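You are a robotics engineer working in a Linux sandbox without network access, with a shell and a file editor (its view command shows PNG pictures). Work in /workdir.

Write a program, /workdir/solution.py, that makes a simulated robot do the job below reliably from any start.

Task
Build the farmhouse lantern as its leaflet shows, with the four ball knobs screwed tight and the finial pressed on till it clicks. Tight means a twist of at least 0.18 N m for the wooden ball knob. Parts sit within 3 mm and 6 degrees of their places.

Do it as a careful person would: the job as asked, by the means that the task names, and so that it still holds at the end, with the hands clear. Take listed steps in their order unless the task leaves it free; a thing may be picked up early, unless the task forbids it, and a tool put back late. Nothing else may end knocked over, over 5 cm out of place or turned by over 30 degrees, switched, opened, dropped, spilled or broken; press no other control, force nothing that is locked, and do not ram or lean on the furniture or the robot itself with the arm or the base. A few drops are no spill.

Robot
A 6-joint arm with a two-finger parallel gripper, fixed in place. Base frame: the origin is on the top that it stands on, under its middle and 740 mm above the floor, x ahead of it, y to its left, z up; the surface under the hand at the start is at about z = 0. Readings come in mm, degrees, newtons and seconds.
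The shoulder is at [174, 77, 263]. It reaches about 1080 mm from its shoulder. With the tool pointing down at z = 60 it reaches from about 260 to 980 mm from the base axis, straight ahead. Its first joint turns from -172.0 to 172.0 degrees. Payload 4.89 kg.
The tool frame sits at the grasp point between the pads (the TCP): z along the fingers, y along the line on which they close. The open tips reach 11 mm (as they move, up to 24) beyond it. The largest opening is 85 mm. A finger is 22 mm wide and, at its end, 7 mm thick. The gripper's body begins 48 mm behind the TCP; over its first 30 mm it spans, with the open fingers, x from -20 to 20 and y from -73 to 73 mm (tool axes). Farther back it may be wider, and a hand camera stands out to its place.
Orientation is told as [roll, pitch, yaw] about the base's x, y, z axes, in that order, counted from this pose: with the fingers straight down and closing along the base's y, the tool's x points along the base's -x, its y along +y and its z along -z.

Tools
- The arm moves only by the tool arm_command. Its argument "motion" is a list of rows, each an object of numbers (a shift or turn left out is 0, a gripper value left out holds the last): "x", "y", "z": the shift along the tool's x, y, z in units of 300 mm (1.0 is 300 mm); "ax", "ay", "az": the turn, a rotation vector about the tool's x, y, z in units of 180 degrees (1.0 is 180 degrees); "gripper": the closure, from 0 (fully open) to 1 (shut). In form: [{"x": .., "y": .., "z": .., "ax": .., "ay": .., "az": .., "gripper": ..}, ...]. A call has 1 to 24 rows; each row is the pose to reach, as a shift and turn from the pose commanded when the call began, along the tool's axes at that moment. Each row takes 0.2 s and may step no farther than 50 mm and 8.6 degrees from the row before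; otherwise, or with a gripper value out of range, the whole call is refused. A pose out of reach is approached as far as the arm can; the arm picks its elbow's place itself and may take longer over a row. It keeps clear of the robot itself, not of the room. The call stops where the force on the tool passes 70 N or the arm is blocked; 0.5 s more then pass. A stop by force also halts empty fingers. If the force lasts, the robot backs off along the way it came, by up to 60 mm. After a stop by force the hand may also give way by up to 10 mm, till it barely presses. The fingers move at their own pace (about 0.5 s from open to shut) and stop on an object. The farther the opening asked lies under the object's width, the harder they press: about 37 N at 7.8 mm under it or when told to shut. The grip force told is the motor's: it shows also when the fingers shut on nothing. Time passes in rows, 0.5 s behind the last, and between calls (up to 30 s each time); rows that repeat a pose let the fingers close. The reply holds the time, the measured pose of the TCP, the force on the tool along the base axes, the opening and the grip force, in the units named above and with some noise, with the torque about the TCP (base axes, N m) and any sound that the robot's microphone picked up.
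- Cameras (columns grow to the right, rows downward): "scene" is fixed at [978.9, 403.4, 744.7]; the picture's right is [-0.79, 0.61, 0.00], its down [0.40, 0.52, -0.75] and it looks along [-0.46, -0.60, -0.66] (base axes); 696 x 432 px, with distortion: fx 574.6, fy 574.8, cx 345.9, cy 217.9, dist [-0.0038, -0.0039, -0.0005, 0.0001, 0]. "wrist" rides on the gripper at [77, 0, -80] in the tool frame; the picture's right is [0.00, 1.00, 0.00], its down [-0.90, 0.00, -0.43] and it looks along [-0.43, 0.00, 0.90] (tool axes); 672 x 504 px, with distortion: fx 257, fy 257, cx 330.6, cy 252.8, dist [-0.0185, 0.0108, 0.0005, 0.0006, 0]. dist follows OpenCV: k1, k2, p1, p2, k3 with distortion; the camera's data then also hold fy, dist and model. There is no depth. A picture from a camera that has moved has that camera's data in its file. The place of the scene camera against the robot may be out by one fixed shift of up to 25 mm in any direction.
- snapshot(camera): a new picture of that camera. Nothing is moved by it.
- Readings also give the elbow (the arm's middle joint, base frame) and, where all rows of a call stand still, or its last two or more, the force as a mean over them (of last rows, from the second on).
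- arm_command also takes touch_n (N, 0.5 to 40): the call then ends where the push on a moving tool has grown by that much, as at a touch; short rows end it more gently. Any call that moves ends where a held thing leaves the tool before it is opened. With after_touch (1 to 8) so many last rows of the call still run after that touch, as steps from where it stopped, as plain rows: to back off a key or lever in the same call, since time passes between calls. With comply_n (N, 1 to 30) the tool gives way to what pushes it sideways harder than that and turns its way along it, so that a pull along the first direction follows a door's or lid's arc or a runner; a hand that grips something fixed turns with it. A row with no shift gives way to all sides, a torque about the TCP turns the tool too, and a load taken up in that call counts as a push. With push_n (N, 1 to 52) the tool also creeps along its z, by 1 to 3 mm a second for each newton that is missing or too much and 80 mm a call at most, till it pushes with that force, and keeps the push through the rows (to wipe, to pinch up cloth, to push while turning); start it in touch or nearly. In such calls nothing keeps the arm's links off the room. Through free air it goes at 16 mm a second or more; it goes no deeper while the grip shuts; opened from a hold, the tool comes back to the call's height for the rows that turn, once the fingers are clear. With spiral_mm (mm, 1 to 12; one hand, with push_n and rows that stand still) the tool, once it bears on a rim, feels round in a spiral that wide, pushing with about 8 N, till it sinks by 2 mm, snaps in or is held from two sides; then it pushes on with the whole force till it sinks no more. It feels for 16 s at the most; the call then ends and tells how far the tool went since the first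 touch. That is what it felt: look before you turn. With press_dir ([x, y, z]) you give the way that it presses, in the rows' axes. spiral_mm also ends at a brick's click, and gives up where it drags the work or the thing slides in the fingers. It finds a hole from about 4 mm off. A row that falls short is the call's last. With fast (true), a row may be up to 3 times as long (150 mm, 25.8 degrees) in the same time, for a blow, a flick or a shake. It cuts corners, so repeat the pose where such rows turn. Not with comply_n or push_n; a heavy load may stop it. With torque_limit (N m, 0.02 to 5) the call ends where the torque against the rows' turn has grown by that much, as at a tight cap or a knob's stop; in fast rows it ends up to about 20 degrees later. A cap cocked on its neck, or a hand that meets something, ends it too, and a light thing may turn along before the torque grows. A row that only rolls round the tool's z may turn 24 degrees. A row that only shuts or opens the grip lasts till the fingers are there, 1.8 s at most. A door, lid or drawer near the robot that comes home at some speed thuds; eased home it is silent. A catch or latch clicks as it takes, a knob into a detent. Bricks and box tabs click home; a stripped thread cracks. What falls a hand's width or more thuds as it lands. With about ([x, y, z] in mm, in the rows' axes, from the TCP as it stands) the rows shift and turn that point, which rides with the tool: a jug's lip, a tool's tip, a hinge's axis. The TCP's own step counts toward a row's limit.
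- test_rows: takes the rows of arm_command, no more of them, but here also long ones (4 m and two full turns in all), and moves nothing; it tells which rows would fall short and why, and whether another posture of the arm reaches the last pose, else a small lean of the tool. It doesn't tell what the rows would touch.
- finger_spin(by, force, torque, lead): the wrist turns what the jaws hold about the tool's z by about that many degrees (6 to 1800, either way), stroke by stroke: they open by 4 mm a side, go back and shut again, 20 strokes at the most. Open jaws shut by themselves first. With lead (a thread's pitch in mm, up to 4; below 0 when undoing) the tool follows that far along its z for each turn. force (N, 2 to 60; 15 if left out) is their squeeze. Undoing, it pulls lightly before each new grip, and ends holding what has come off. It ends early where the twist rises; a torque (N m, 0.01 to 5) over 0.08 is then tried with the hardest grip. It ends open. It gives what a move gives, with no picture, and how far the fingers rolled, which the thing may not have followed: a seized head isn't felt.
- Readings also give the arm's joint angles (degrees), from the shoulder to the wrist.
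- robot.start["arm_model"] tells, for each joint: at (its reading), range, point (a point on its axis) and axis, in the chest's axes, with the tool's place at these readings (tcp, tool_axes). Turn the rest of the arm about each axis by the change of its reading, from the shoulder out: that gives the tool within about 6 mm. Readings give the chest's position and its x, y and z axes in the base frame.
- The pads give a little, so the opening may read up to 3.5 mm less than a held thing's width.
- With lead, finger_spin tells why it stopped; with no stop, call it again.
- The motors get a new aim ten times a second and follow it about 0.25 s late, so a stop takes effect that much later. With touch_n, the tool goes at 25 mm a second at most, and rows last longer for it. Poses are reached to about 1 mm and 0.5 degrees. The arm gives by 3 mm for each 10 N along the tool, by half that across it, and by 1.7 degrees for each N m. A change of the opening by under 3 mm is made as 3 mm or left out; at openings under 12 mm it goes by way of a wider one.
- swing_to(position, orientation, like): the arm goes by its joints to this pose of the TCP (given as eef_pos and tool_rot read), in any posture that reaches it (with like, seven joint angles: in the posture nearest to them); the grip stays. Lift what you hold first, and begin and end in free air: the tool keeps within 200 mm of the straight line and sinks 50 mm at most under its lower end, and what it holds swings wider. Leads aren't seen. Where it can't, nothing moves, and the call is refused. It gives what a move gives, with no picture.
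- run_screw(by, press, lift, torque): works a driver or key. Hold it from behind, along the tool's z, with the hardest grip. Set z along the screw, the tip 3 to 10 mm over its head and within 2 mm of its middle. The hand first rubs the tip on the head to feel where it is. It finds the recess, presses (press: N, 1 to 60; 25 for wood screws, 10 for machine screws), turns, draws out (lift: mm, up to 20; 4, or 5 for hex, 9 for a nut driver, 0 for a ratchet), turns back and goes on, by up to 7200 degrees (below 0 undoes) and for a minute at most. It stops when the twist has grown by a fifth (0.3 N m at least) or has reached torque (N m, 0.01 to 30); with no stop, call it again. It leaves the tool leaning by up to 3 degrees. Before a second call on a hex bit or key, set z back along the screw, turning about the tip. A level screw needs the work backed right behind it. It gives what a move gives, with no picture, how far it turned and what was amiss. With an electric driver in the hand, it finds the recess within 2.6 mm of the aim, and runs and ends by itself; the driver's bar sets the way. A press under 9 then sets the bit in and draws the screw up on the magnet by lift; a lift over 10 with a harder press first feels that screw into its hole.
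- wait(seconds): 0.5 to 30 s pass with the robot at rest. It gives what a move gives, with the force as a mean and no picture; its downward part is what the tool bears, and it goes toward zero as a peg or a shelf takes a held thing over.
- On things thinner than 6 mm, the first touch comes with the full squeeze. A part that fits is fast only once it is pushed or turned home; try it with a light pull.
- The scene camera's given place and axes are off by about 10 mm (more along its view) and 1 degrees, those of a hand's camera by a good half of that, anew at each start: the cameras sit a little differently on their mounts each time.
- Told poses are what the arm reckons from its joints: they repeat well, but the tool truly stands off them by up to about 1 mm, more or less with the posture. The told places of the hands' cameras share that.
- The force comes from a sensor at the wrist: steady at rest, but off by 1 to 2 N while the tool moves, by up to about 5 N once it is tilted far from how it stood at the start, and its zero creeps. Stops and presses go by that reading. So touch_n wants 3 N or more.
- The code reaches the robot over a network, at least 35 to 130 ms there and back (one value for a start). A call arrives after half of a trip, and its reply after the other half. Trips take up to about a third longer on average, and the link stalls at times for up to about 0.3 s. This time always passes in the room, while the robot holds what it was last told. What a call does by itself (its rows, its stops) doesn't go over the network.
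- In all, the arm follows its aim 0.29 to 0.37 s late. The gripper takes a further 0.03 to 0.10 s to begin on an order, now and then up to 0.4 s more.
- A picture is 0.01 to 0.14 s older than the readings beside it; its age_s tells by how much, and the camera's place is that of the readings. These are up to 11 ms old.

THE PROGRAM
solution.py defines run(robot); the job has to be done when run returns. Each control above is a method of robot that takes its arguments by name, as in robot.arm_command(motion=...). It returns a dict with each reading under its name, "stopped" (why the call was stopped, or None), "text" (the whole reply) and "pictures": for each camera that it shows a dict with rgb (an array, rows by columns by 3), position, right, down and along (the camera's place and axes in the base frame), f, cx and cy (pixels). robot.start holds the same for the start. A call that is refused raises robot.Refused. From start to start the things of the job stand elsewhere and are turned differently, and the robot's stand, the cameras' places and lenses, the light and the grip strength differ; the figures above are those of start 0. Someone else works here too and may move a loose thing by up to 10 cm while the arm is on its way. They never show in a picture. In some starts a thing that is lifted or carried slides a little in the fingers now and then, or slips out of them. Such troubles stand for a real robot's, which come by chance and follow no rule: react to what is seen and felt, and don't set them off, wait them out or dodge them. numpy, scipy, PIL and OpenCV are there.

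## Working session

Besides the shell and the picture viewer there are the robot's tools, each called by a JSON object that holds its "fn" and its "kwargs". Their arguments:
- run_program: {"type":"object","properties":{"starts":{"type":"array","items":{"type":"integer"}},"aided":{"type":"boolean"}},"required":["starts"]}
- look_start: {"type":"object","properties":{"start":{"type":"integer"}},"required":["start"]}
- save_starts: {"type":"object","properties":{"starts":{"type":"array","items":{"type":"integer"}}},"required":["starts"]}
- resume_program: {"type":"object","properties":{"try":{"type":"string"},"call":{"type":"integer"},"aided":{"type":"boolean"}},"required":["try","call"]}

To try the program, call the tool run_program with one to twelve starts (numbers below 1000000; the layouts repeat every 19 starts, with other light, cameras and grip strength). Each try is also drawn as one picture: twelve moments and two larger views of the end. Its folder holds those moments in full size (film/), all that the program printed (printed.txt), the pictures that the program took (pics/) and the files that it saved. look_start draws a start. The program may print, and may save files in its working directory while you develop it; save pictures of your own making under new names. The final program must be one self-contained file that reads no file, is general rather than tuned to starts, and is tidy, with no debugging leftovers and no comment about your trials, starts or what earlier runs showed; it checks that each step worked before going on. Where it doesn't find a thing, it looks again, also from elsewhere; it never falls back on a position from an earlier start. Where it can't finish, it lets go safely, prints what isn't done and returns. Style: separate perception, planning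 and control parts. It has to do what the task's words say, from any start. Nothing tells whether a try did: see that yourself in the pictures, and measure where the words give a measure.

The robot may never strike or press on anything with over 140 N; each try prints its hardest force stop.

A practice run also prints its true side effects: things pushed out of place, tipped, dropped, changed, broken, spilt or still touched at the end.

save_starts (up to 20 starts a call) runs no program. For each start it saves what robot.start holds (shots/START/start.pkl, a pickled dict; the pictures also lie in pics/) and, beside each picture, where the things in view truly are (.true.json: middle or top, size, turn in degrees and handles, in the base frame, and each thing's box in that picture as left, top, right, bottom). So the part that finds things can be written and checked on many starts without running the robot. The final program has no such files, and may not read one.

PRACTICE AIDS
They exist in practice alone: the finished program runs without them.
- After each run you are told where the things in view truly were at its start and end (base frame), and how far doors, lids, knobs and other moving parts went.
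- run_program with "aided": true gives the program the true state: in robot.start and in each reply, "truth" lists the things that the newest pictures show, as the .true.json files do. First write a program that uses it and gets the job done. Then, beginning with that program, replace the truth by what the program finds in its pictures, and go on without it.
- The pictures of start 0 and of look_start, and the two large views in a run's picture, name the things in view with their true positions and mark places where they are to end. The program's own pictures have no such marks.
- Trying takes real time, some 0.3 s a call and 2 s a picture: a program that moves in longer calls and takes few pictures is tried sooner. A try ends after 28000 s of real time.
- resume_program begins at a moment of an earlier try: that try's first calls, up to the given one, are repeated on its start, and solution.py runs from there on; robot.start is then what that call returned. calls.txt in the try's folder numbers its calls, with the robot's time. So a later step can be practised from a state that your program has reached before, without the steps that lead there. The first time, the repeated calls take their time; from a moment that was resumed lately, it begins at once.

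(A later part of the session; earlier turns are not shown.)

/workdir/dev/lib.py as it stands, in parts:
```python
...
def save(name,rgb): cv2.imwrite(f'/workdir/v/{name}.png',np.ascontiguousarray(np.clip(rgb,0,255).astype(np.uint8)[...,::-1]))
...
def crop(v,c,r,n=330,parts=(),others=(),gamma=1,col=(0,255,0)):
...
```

{"fn": "run_program", "kwargs": {"starts": [126,127,128,129,130,131,132,133,134,135]}}

```text
start 126: the program ran to its end; ended at 1591 s after 642 calls; force stops 0; side effects: none; picture: runs/049_start126/film.png
truly, at the start (base frame, mm): slate lantern base middle [424.0, -100.0, 95.0], turned 121.0 degrees; candle cup middle [474.0, -410.0, 20.0], turned -180.0 degrees; flameless candle middle [353.0, -431.0, 51.0], turned 106.0 degrees; lantern rail middle [244.0, -170.0, 16.0], turned -178.0 degrees; lantern rail middle [614.0, -169.0, 16.0], turned 178.0 degrees; lantern rail middle [244.0, -227.0, 16.0], turned -179.0 degrees; lantern rail middle [763.0, -198.0, 16.0], turned 170.0 degrees; white spindle middle [266.0, -392.0, 49.0], turned -143.0 degrees; white spindle middle [373.0, -364.0, 49.0], turned 96.0 degrees; white spindle middle [241.0, -466.0, 49.0], turned 179.0 degrees; white spindle middle [672.0, -436.0, 49.0], turned 109.0 degrees; lantern rail middle [244.0, -284.0, 16.0], turned -180.0 degrees; lantern rail middle [614.0, -283.0, 16.0], turned 176.0 degrees; lantern rail middle [244.0, -341.0, 16.0], turned 179.0 degrees; lantern rail middle [614.0, -340.0, 16.0], turned 175.0 degrees; lantern roof middle [47.0, -345.0, 37.0], turned -140.0 degrees
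truly, at the end (base frame, mm): slate lantern base middle [424.0, -99.0, 95.0], turned 121.0 degrees; candle cup middle [425.0, -103.0, 39.0], turned -164.0 degrees; flameless candle middle [424.0, -99.0, 82.0], turned 92.0 degrees; lantern rail middle [448.0, -137.0, 160.0], turned -150.0 degrees; lantern rail middle [450.0, -146.0, 39.0], turned -149.0 degrees; lantern rail middle [468.0, -77.0, 48.0], turned 121.0 degrees; lantern rail middle [397.0, -52.0, 153.0], turned -150.0 degrees; white spindle middle [441.0, -31.0, 91.0], turned -142.0 degrees; white spindle middle [406.0, -167.0, 101.0], turned 180.0 degrees; white spindle middle [492.0, -116.0, 98.0], turned 109.0 degrees; lantern rail middle [399.0, -60.0, 32.0], turned -149.0 degrees; lantern rail middle [466.0, -71.0, 142.0], turned 121.0 degrees; lantern rail middle [379.0, -121.0, 144.0], turned 121.0 degrees; lantern rail middle [380.0, -128.0, 50.0], turned 121.0 degrees; lantern roof middle [422.0, -92.0, 191.0], turned -149.0 degrees; wooden ball knob middle [491.0, -110.0, 189.0], turned 53.0 degrees
Trouble with part 5: the rail was missed.
The lantern is built.

start 127: the program ran to its end; ended at 1719 s after 702 calls; force stops 0; side effects: none; picture: runs/049_start127/film.png
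truly, at the start (base frame, mm): slate lantern base middle [445.0, -187.0, 98.0], turned 11.0 degrees; candle cup middle [495.0, -419.0, 20.0], turned 5.0 degrees; flameless candle middle [403.0, -384.0, 51.0], turned 22.0 degrees; lantern rail middle [245.0, -170.0, 16.0], turned -178.0 degrees; lantern rail middle [615.0, -170.0, 16.0], turned 178.0 degrees; lantern rail middle [245.0, -227.0, 16.0], turned -179.0 degrees; lantern rail middle [615.0, -227.0, 16.0], turned 177.0 degrees; white spindle middle [333.0, -395.0, 49.0], turned -125.0 degrees; white spindle middle [562.0, -441.0, 49.0], turned 35.0 degrees; white spindle middle [198.0, -442.0, 49.0], turned 103.0 degrees; white spindle middle [506.0, -327.0, 49.0], turned 99.0 degrees; lantern rail middle [245.0, -284.0, 16.0], turned -180.0 degrees; lantern rail middle [615.0, -284.0, 16.0], turned 176.0 degrees; lantern rail middle [245.0, -341.0, 16.0], turned 179.0 degrees; lantern rail middle [615.0, -341.0, 16.0], turned 175.0 degrees; lantern roof middle [50.0, -415.0, 37.0], turned 76.0 degrees
truly, at the end (base frame, mm): slate lantern base middle [445.0, -186.0, 98.0], turned 11.0 degrees; candle cup middle [445.0, -186.0, 42.0], turned 1.0 degrees; flameless candle middle [445.0, -187.0, 85.0], turned 47.0 degrees; lantern rail middle [454.0, -235.0, 160.0], turned -169.0 degrees; lantern rail middle [435.0, -137.0, 160.0], turned -169.0 degrees; lantern rail middle [396.0, -196.0, 52.0], turned 101.0 degrees; lantern rail middle [494.0, -176.0, 52.0], turned 101.0 degrees; white spindle middle [386.0, -147.0, 99.0], turned -129.0 degrees; white spindle middle [503.0, -226.0, 99.0], turned 31.0 degrees; white spindle middle [484.0, -127.0, 99.0], turned 128.0 degrees; lantern rail middle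 [454.0, -236.0, 38.0], turned -169.0 degrees; lantern rail middle [435.0, -137.0, 38.0], turned -169.0 degrees; lantern rail middle [494.0, -177.0, 146.0], turned 102.0 degrees; lantern roof middle [445.0, -186.0, 195.0], turned 101.0 degrees; wooden ball knob middle [503.0, -226.0, 190.0], turned 53.0 degrees; wooden ball knob middle [484.0, -127.0, 190.0], turned -94.0 degrees
Trouble with part 19: the knob is no longer where it was.
Trouble with part 20: the finial is no longer where it was.
The lantern is built.

start 128: the program ran to its end; ended at 1799 s after 713 calls; force stops 0; side effects: none; picture: runs/049_start128/film.png
truly, at the start (base frame, mm): slate lantern base middle [368.0, -249.0, 98.0], turned 73.0 degrees; candle cup middle [453.0, -391.0, 20.0], turned -93.0 degrees; flameless candle middle [335.0, -410.0, 51.0], turned 180.0 degrees; lantern rail middle [219.0, -136.0, 16.0], turned -87.0 degrees; lantern rail middle [565.0, -170.0, 16.0], turned 178.0 degrees; lantern rail middle [195.0, -227.0, 16.0], turned -179.0 degrees; lantern rail middle [565.0, -227.0, 16.0], turned 177.0 degrees; white spindle middle [245.0, -457.0, 49.0], turned 22.0 degrees; white spindle middle [514.0, -463.0, 49.0], turned 69.0 degrees; white spindle middle [104.0, -269.0, 49.0], turned -179.0 degrees; white spindle middle [565.0, -463.0, 49.0], turned 81.0 degrees; lantern rail middle [195.0, -284.0, 16.0], turned 180.0 degrees; lantern rail middle [565.0, -284.0, 16.0], turned 176.0 degrees; lantern rail middle [195.0, -341.0, 16.0], turned 179.0 degrees; lantern rail middle [563.0, -361.0, 16.0], turned -18.0 degrees; lantern roof middle [-45.0, -379.0, 37.0], turned 123.0 degrees
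truly, at the end (base frame, mm): slate lantern base middle [367.0, -248.0, 98.0], turned 72.0 degrees; candle cup middle [368.0, -248.0, 42.0], turned -96.0 degrees; flameless candle middle [368.0, -248.0, 85.0], turned 178.0 degrees; lantern rail middle [415.0, -263.0, 160.0], turned -108.0 degrees; lantern rail middle [382.0, -200.0, 146.0], turned 162.0 degrees; lantern rail middle [320.0, -233.0, 160.0], turned -108.0 degrees; lantern rail middle [415.0, -264.0, 38.0], turned -108.0 degrees; white spindle middle [334.0, -185.0, 99.0], turned 19.0 degrees; white spindle middle [430.0, -215.0, 99.0], turned 180.0 degrees; white spindle middle [399.0, -311.0, 99.0], turned 79.0 degrees; lantern rail middle [319.0, -233.0, 38.0], turned -108.0 degrees; lantern rail middle [351.0, -296.0, 146.0], turned 163.0 degrees; lantern rail middle [352.0, -296.0, 52.0], turned 162.0 degrees; lantern rail middle [382.0, -200.0, 52.0], turned -18.0 degrees; lantern roof middle [367.0, -248.0, 195.0], turned 163.0 degrees; wooden ball knob middle [400.0, -311.0, 190.0], turned 179.0 degrees
Trouble with part 18: the knob is no longer where it was.
The lantern is built.

start 129: the program ran to its end; ended at 1564 s after 651 calls; force stops 0; side effects: none; picture: runs/049_start129/film.png
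truly, at the start (base frame, mm): slate lantern base middle [430.0, -89.0, 94.0], turned 88.0 degrees; candle cup middle [474.0, -402.0, 20.0], turned 166.0 degrees; flameless candle middle [388.0, -414.0, 51.0], turned 180.0 degrees; lantern rail middle [242.0, -127.0, 15.0], turned -87.0 degrees; lantern rail middle [701.0, -123.0, 12.0], turned 180.0 degrees; lantern rail middle [249.0, -231.0, 16.0], turned -179.0 degrees; lantern rail middle [619.0, -232.0, 16.0], turned 177.0 degrees; white spindle middle [597.0, -400.0, 49.0], turned 3.0 degrees; white spindle middle [688.0, -441.0, 49.0], turned -55.0 degrees; white spindle middle [55.0, -429.0, 49.0], turned 16.0 degrees; white spindle middle [411.0, -319.0, 49.0], turned -26.0 degrees; lantern rail middle [249.0, -288.0, 16.0], turned 180.0 degrees; lantern rail middle [640.0, -286.0, 16.0], turned -173.0 degrees; lantern rail middle [249.0, -345.0, 16.0], turned 179.0 degrees; lantern rail middle [619.0, -346.0, 16.0], turned 175.0 degrees; lantern roof middle [84.0, -333.0, 37.0], turned -178.0 degrees
truly, at the end (base frame, mm): slate lantern base middle [429.0, -86.0, 94.0], turned 87.0 degrees; candle cup middle [429.0, -90.0, 38.0], turned -166.0 degrees; flameless candle middle [430.0, -86.0, 81.0], turned 177.0 degrees; lantern rail middle [480.0, -84.0, 156.0], turned -93.0 degrees; lantern rail middle [432.0, -33.0, 138.0], turned 177.0 degrees; lantern rail middle [427.0, -139.0, 52.0], turned 177.0 degrees; white spindle middle [477.0, -138.0, 99.0], turned -58.0 degrees; white spindle middle [482.0, -39.0, 91.0], turned 13.0 degrees; white spindle middle [382.0, -34.0, 91.0], turned -29.0 degrees; lantern rail middle [379.0, -88.0, 34.0], turned -93.0 degrees; lantern rail middle [432.0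, -40.0, 44.0], turned 177.0 degrees; lantern rail middle [479.0, -93.0, 34.0], turned -93.0 degrees; lantern rail middle [427.0, -132.0, 145.0], turned 177.0 degrees; lantern roof middle [430.0, -78.0, 190.0], turned 177.0 degrees; wooden ball knob middle [382.0, -27.0, 182.0], turned 102.0 degrees; wooden ball knob middle [377.0, -127.0, 189.0], turned -37.0 degrees
The lantern is built.

start 130: the program ran to its end; ended at 1766 s after 778 calls; force stops 0; side effects: none; picture: runs/049_start130/film.png
truly, at the start (base frame, mm): slate lantern base middle [429.0, -255.0, 98.0], turned -180.0 degrees; candle cup middle [474.0, -410.0, 20.0], turned -180.0 degrees; flameless candle middle [357.0, -448.0, 51.0], turned 2.0 degrees; lantern rail middle [575.0, -159.0, 16.0], turned 141.0 degrees; lantern rail middle [290.0, -115.0, 12.0], turned 179.0 degrees; lantern rail middle [757.0, -113.0, 14.0], turned -88.0 degrees; white spindle middle [345.0, -379.0, 49.0], turned 36.0 degrees; white spindle middle [586.0, -426.0, 49.0], turned 139.0 degrees; white spindle middle [246.0, -426.0, 49.0], turned 68.0 degrees; white spindle middle [415.0, -444.0, 49.0], turned -12.0 degrees; lantern rail middle [244.0, -284.0, 16.0], turned -180.0 degrees; lantern rail middle [614.0, -283.0, 16.0], turned 176.0 degrees; lantern rail middle [244.0, -341.0, 16.0], turned 179.0 degrees; lantern rail middle [614.0, -340.0, 16.0], turned 175.0 degrees; lantern roof middle [59.0, -396.0, 37.0], turned 164.0 degrees; wooden ball knob middle [751.0, -228.0, 24.0], turned 162.0 degrees
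truly, at the end (base frame, mm): slate lantern base middle [430.0, -254.0, 98.0], turned 180.0 degrees; candle cup middle [430.0, -255.0, 42.0], turned 180.0 degrees; flameless candle middle [430.0, -255.0, 85.0], turned 16.0 degrees; lantern rail middle [430.0, -205.0, 160.0], turned 179.0 degrees; lantern rail middle [480.0, -255.0, 52.0], turned 90.0 degrees; lantern rail middle [380.0, -254.0, 146.0], turned -90.0 degrees; white spindle middle [480.0, -204.0, 99.0], turned 47.0 degrees; white spindle middle [479.0, -305.0, 99.0], turned 68.0 degrees; white spindle middle [380.0, -204.0, 99.0], turned -12.0 degrees; lantern rail middle [429.0, -204.0, 38.0], turned -180.0 degrees; lantern rail middle [480.0, -255.0, 146.0], turned 90.0 degrees; lantern rail middle [430.0, -304.0, 38.0], turned 179.0 degrees; lantern rail middle [380.0, -255.0, 52.0], turned 90.0 degrees; lantern roof middle [430.0, -255.0, 195.0], turned -180.0 degrees; wooden ball knob middle [480.0, -205.0, 190.0], turned 158.0 degrees; wooden ball knob middle [380.0, -304.0, 190.0], turned -107.0 degrees
Trouble with part 13: the rail slipped out of the fingers.
Trouble with part 14: the rail is not gripped where it should be.
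Trouble with part 20: the finial slipped out of the fingers.
The lantern is built.

start 131: the program ran to its end; ended at 1589 s after 623 calls; force stops 0; side effects: none; picture: runs/049_start131/film.png
truly, at the start (base frame, mm): slate lantern base middle [484.0, -142.0, 97.0], turned 113.0 degrees; candle cup middle [502.0, -443.0, 20.0], turned -180.0 degrees; flameless candle middle [433.0, -320.0, 51.0], turned -91.0 degrees; lantern rail middle [294.0, -170.0, 16.0], turned -178.0 degrees; lantern rail middle [658.0, -2.0, 7.0], turned 39.0 degrees; lantern rail middle [294.0, -227.0, 16.0], turned -179.0 degrees; lantern rail middle [664.0, -226.0, 16.0], turned 177.0 degrees; white spindle middle [488.0, -282.0, 49.0], turned 141.0 degrees; white spindle middle [550.0, -301.0, 49.0], turned 46.0 degrees; white spindle middle [213.0, -458.0, 49.0], turned 8.0 degrees; white spindle middle [684.0, -442.0, 49.0], turned -89.0 degrees; lantern rail middle [294.0, -284.0, 16.0], turned -180.0 degrees; lantern rail middle [664.0, -283.0, 16.0], turned 176.0 degrees; lantern rail middle [305.0, -429.0, 16.0], turned 29.0 degrees; lantern rail middle [664.0, -340.0, 16.0], turned 175.0 degrees; lantern roof middle [69.0, -342.0, 37.0], turned -165.0 degrees
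truly, at the end (base frame, mm): slate lantern base middle [486.0, -136.0, 96.0], turned 110.0 degrees; candle cup middle [486.0, -138.0, 41.0], turned -175.0 degrees; flameless candle middle [486.0, -135.0, 83.0], turned -116.0 degrees; lantern rail middle [503.0, -179.0, 161.0], turned -160.0 degrees; lantern rail middle [533.0, -117.0, 143.0], turned 110.0 degrees; lantern rail middle [533.0, -122.0, 50.0], turned 110.0 degrees; lantern rail middle [469.0, -92.0, 34.0], turned -160.0 degrees; white spindle middle [516.0, -73.0, 94.0], turned 145.0 degrees; white spindle middle [550.0, -166.0, 99.0], turned -2.0 degrees; lantern rail middle [440.0, -155.0, 51.0], turned 110.0 degrees; lantern rail middle [503.0, -186.0, 39.0], turned -160.0 degrees; lantern rail middle [469.0, -86.0, 156.0], turned 20.0 degrees; lantern roof middle [486.0, -130.0, 193.0], turned -160.0 degrees; wooden ball knob middle [456.0, -195.0, 191.0], turned 147.0 degrees; wooden ball knob middle [516.0, -67.0, 185.0], turned -67.0 degrees; wooden ball knob middle [422.0, -101.0, 186.0], turned -111.0 degrees
Trouble with part 16: the knob is not firmly on its seat.
The lantern is built.

start 132: the program ran to its end; ended at 1554 s after 626 calls; force stops 0; side effects: none; picture: runs/049_start132/film.png
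truly, at the start (base frame, mm): slate lantern base middle [429.0, -255.0, 98.0], turned -180.0 degrees; candle cup middle [486.0, -415.0, 20.0], turned 65.0 degrees; flameless candle middle [391.0, -383.0, 51.0], turned 134.0 degrees; lantern rail middle [265.0, -107.0, 14.0], turned 86.0 degrees; lantern rail middle [614.0, -169.0, 16.0], turned 178.0 degrees; lantern rail middle [611.0, -92.0, 7.0], turned 13.0 degrees; white spindle middle [294.0, -420.0, 49.0], turned -180.0 degrees; white spindle middle [680.0, -396.0, 49.0], turned 110.0 degrees; white spindle middle [236.0, -461.0, 49.0], turned 68.0 degrees; white spindle middle [619.0, -443.0, 49.0], turned -46.0 degrees; lantern rail middle [614.0, -283.0, 16.0], turned 176.0 degrees; lantern rail middle [244.0, -341.0, 16.0], turned 179.0 degrees; lantern rail middle [614.0, -340.0, 16.0], turned 175.0 degrees; lantern roof middle [51.0, -396.0, 37.0], turned 18.0 degrees; wooden ball knob middle [795.0, -242.0, 24.0], turned 118.0 degrees; wooden ball knob middle [810.0, -165.0, 24.0], turned -30.0 degrees
truly, at the end (base frame, mm): slate lantern base middle [429.0, -254.0, 98.0], turned -180.0 degrees; candle cup middle [429.0, -255.0, 42.0], turned 46.0 degrees; flameless candle middle [429.0, -255.0, 85.0], turned 118.0 degrees; lantern rail middle [379.0, -254.0, 52.0], turned 90.0 degrees; white spindle middle [479.0, -204.0, 99.0], turned -180.0 degrees; white spindle middle [378.0, -204.0, 99.0], turned 109.0 degrees; white spindle middle [480.0, -304.0, 99.0], turned -46.0 degrees; lantern rail middle [429.0, -204.0, 38.0], turned 180.0 degrees; lantern rail middle [479.0, -255.0, 146.0], turned 90.0 degrees; lantern rail middle [429.0, -305.0, 38.0], turned 180.0 degrees; lantern rail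 middle [479.0, -255.0, 52.0], turned 90.0 degrees; lantern roof middle [429.0, -254.0, 195.0], turned 0.0 degrees; wooden ball knob middle [479.0, -204.0, 190.0], turned 114.0 degrees; wooden ball knob middle [379.0, -204.0, 190.0], turned -23.0 degrees; wooden ball knob middle [479.0, -304.0, 190.0], turned 32.0 degrees; wooden ball knob middle [379.0, -304.0, 190.0], turned 13.0 degrees
The lantern is built.

start 133: the program ran to its end; ended at 1499 s after 606 calls; force stops 0; side effects: none; picture: runs/049_start133/film.png
truly, at the start (base frame, mm): slate lantern base middle [478.0, -75.0, 94.0], turned 58.0 degrees; candle cup middle [508.0, -412.0, 20.0], turned 176.0 degrees; flameless candle middle [517.0, -325.0, 51.0], turned 79.0 degrees; lantern rail middle [272.0, -157.0, 16.0], turned -178.0 degrees; lantern rail middle [653.0, -97.0, 14.0], turned 131.0 degrees; lantern rail middle [272.0, -214.0, 16.0], turned -179.0 degrees; lantern rail middle [796.0, -129.0, 16.0], turned -34.0 degrees; white spindle middle [297.0, -357.0, 49.0], turned -62.0 degrees; white spindle middle [675.0, -453.0, 49.0], turned -10.0 degrees; white spindle middle [225.0, -419.0, 49.0], turned 126.0 degrees; white spindle middle [571.0, -433.0, 49.0], turned -51.0 degrees; lantern rail middle [284.0, -258.0, 16.0], turned 175.0 degrees; lantern rail middle [642.0, -270.0, 16.0], turned 176.0 degrees; lantern rail middle [77.0, -277.0, 16.0], turned -153.0 degrees; lantern rail middle [643.0, -327.0, 16.0], turned 175.0 degrees; lantern roof middle [106.0, -432.0, 37.0], turned 109.0 degrees
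truly, at the end (base frame, mm): slate lantern base middle [478.0, -74.0, 94.0], turned 57.0 degrees; candle cup middle [477.0, -76.0, 38.0], turned 173.0 degrees; flameless candle middle [478.0, -73.0, 81.0], turned 106.0 degrees; lantern rail middle [450.0, -112.0, 144.0], turned 147.0 degrees; lantern rail middle [505.0, -34.0, 46.0], turned 147.0 degrees; lantern rail middle [435.0, -43.0, 154.0], turned -123.0 degrees; lantern rail middle [450.0, -117.0, 50.0], turned -33.0 degrees; white spindle middle [492.0, -143.0, 98.0], turned -13.0 degrees; white spindle middle [463.0, -5.0, 91.0], turned 123.0 degrees; white spindle middle [547.0, -59.0, 94.0], turned -55.0 degrees; lantern rail middle [505.0, -29.0, 139.0], turned 147.0 degrees; lantern rail middle [435.0, -49.0, 32.0], turned -123.0 degrees; lantern rail middle [520.0, -97.0, 157.0], turned -123.0 degrees; lantern rail middle [520.0, -103.0, 35.0], turned -123.0 degrees; lantern roof middle [478.0, -68.0, 190.0], turned 147.0 degrees; wooden ball knob middle [463.0, 1.0, 182.0], turned -5.0 degrees
The lantern is built.

start 134: the program ran to its end; ended at 1584 s after 639 calls; force stops 0; side effects: none; picture: runs/049_start134/film.png
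truly, at the start (base frame, mm): slate lantern base middle [430.0, -255.0, 98.0], turned -180.0 degrees; candle cup middle [558.0, -431.0, 20.0], turned -153.0 degrees; flameless candle middle [389.0, -440.0, 51.0], turned 45.0 degrees; lantern rail middle [245.0, -170.0, 16.0], turned -178.0 degrees; lantern rail middle [763.0, -121.0, 15.0], turned 81.0 degrees; lantern rail middle [269.0, -212.0, 16.0], turned -3.0 degrees; lantern rail middle [612.0, -167.0, 16.0], turned 160.0 degrees; white spindle middle [278.0, -455.0, 49.0], turned -44.0 degrees; white spindle middle [692.0, -414.0, 49.0], turned -123.0 degrees; white spindle middle [186.0, -452.0, 49.0], turned 64.0 degrees; white spindle middle [469.0, -360.0, 49.0], turned 29.0 degrees; lantern rail middle [245.0, -284.0, 16.0], turned -180.0 degrees; lantern rail middle [615.0, -284.0, 16.0], turned 176.0 degrees; lantern rail middle [245.0, -341.0, 16.0], turned 179.0 degrees; lantern rail middle [615.0, -341.0, 16.0], turned 175.0 degrees; lantern roof middle [64.0, -365.0, 37.0], turned 53.0 degrees
truly, at the end (base frame, mm): slate lantern base middle [429.0, -254.0, 98.0], turned 180.0 degrees; candle cup middle [429.0, -255.0, 42.0], turned -153.0 degrees; flameless candle middle [429.0, -254.0, 85.0], turned 44.0 degrees; lantern rail middle [429.0, -304.0, 160.0], turned -180.0 degrees; lantern rail middle [479.0, -255.0, 146.0], turned 90.0 degrees; lantern rail middle [429.0, -205.0, 160.0], turned 0.0 degrees; white spindle middle [479.0, -305.0, 99.0], turned -45.0 degrees; white spindle middle [379.0, -205.0, 99.0], turned -123.0 degrees; white spindle middle [479.0, -205.0, 99.0], turned 29.0 degrees; lantern rail middle [430.0, -205.0, 38.0], turned 180.0 degrees; lantern rail middle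 [479.0, -255.0, 52.0], turned 90.0 degrees; lantern rail middle [379.0, -254.0, 52.0], turned 90.0 degrees; lantern rail middle [429.0, -305.0, 38.0], turned 180.0 degrees; lantern roof middle [429.0, -254.0, 195.0], turned 90.0 degrees; wooden ball knob middle [379.0, -204.0, 190.0], turned 28.0 degrees; wooden ball knob middle [379.0, -304.0, 190.0], turned 127.0 degrees
Trouble with part 15: the roof slipped out of the fingers.
The lantern is built.

start 135: the program ran to its end; ended at 1644 s after 662 calls; force stops 0; side effects: none; picture: runs/049_start135/film.png
truly, at the start (base frame, mm): slate lantern base middle [418.0, -205.0, 98.0], turned -70.0 degrees; candle cup middle [467.0, -437.0, 20.0], turned -4.0 degrees; flameless candle middle [436.0, -359.0, 51.0], turned 79.0 degrees; lantern rail middle [245.0, -170.0, 16.0], turned -178.0 degrees; lantern rail middle [647.0, -148.0, 16.0], turned 42.0 degrees; lantern rail middle [245.0, -227.0, 16.0], turned -179.0 degrees; lantern rail middle [615.0, -227.0, 16.0], turned 177.0 degrees; white spindle middle [314.0, -403.0, 49.0], turned 13.0 degrees; white spindle middle [680.0, -420.0, 49.0], turned -152.0 degrees; white spindle middle [237.0, -456.0, 49.0], turned 154.0 degrees; white spindle middle [588.0, -455.0, 49.0], turned -20.0 degrees; lantern rail middle [245.0, -284.0, 16.0], turned -180.0 degrees; lantern rail middle [615.0, -284.0, 16.0], turned 176.0 degrees; lantern rail middle [245.0, -341.0, 16.0], turned 179.0 degrees; lantern rail middle [615.0, -341.0, 16.0], turned 175.0 degrees; lantern roof middle [27.0, -400.0, 37.0], turned 83.0 degrees
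truly, at the end (base frame, mm): slate lantern base middle [417.0, -204.0, 98.0], turned -70.0 degrees; candle cup middle [418.0, -205.0, 42.0], turned 1.0 degrees; flameless candle middle [418.0, -205.0, 85.0], turned 99.0 degrees; lantern rail middle [465.0, -188.0, 146.0], turned 110.0 degrees; lantern rail middle [434.0, -252.0, 38.0], turned 20.0 degrees; lantern rail middle [370.0, -221.0, 52.0], turned -70.0 degrees; white spindle middle [353.0, -175.0, 99.0], turned 18.0 degrees; white spindle middle [448.0, -140.0, 99.0], turned -147.0 degrees; white spindle middle [482.0, -234.0, 99.0], turned 159.0 degrees; lantern rail middle [435.0, -251.0, 160.0], turned -160.0 degrees; lantern rail middle [401.0, -157.0, 38.0], turned -160.0 degrees; lantern rail middle [400.0, -157.0, 160.0], turned -160.0 degrees; lantern rail middle [464.0, -188.0, 52.0], turned 110.0 degrees; lantern roof middle [418.0, -204.0, 195.0], turned 110.0 degrees; wooden ball knob middle [353.0, -174.0, 190.0], turned 37.0 degrees; wooden ball knob middle [448.0, -140.0, 190.0], turned 9.0 degrees
Trouble with part 4: the fingers met something on the way to the rail.
The lantern is built.
```

```bash
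cd /workdir; ls runs/049_start130 runs/049_start130/film; cat runs/049_start130/printed.txt; grep -c . runs/049_start130/calls.txt; tail -5 runs/049_start130/calls.txt | cut -c1-300
```

```text
runs/049_start130:
calls.txt
film
film.png
pics
printed.txt
solution.py

runs/049_start130/film:
00_0s.png
01_38s.png
02_118s.png
03_170s.png
04_243s.png
05_338s.png
06_526s.png
07_722s.png
08_989s.png
09_1196s.png
10_1524s.png
11_1766s.png
Trouble with part 13: the rail slipped out of the fingers.
Trouble with part 14: the rail is not gripped where it should be.
Trouble with part 20: the finial slipped out of the fingers.
The lantern is built.
778
774 1761.3 s arm_command
775 1762.8 s arm_command
776 1764.2 s arm_command
777 1764.4 s snapshot
778 1766.0 s arm_command
```

View /workdir/runs/049_start130/film.png

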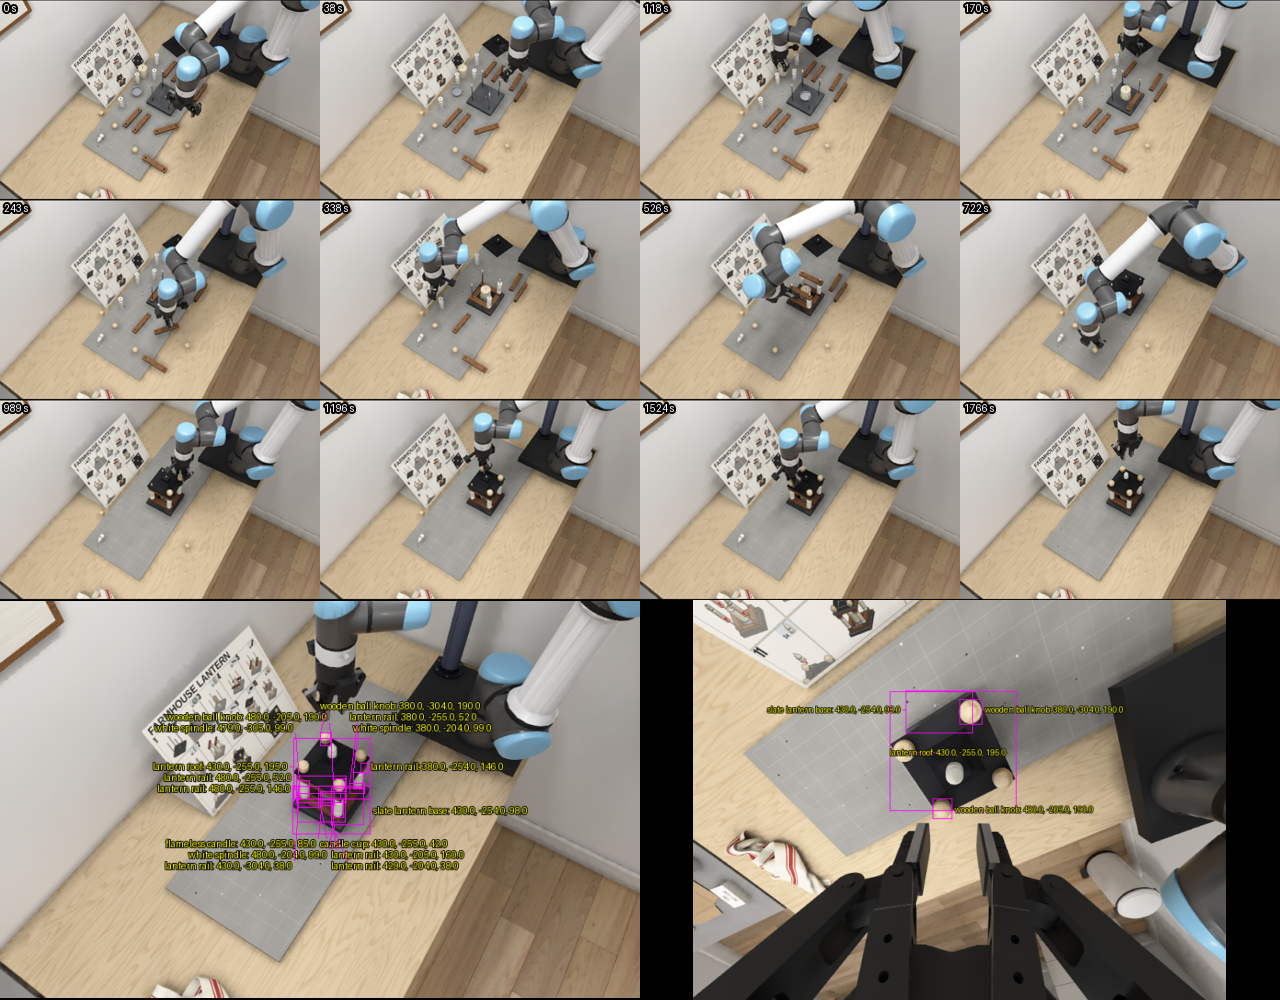

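```bash
cd /workdir && cat > dev/ends.py <<'E'
import sys,glob
from PIL import Image,ImageDraw
ds=sorted(glob.glob('runs/%s_*'%sys.argv[1]))
W=Image.new('RGB',(5*400,((len(ds)+4)//5)*560))
for i,d in enumerate(ds):
    f=Image.open(d+'/film.png').convert('RGB')
    last=Image.open(sorted(glob.glob(d+'/film/*.png'))[-1]).convert('RGB')
    last=last.resize((400,int(400*last.size[1]/last.size[0])))
    W.paste(last,(i%5*400,i//5*560))
    W.paste(f.crop((693,600,1226,1000)).resize((400,300)),(i%5*400,i//5*560+255))
    ImageDraw.Draw(W).text((i%5*400+4,i//5*560+4),d[5:],fill=(255,0,0))
W.save('v/ends.png')
E
python dev/ends.py 049; ls runs/049_start130/pics | tail -4
```

```text
823_wrist.json
823_wrist.png
836_wrist.json
836_wrist.png
```

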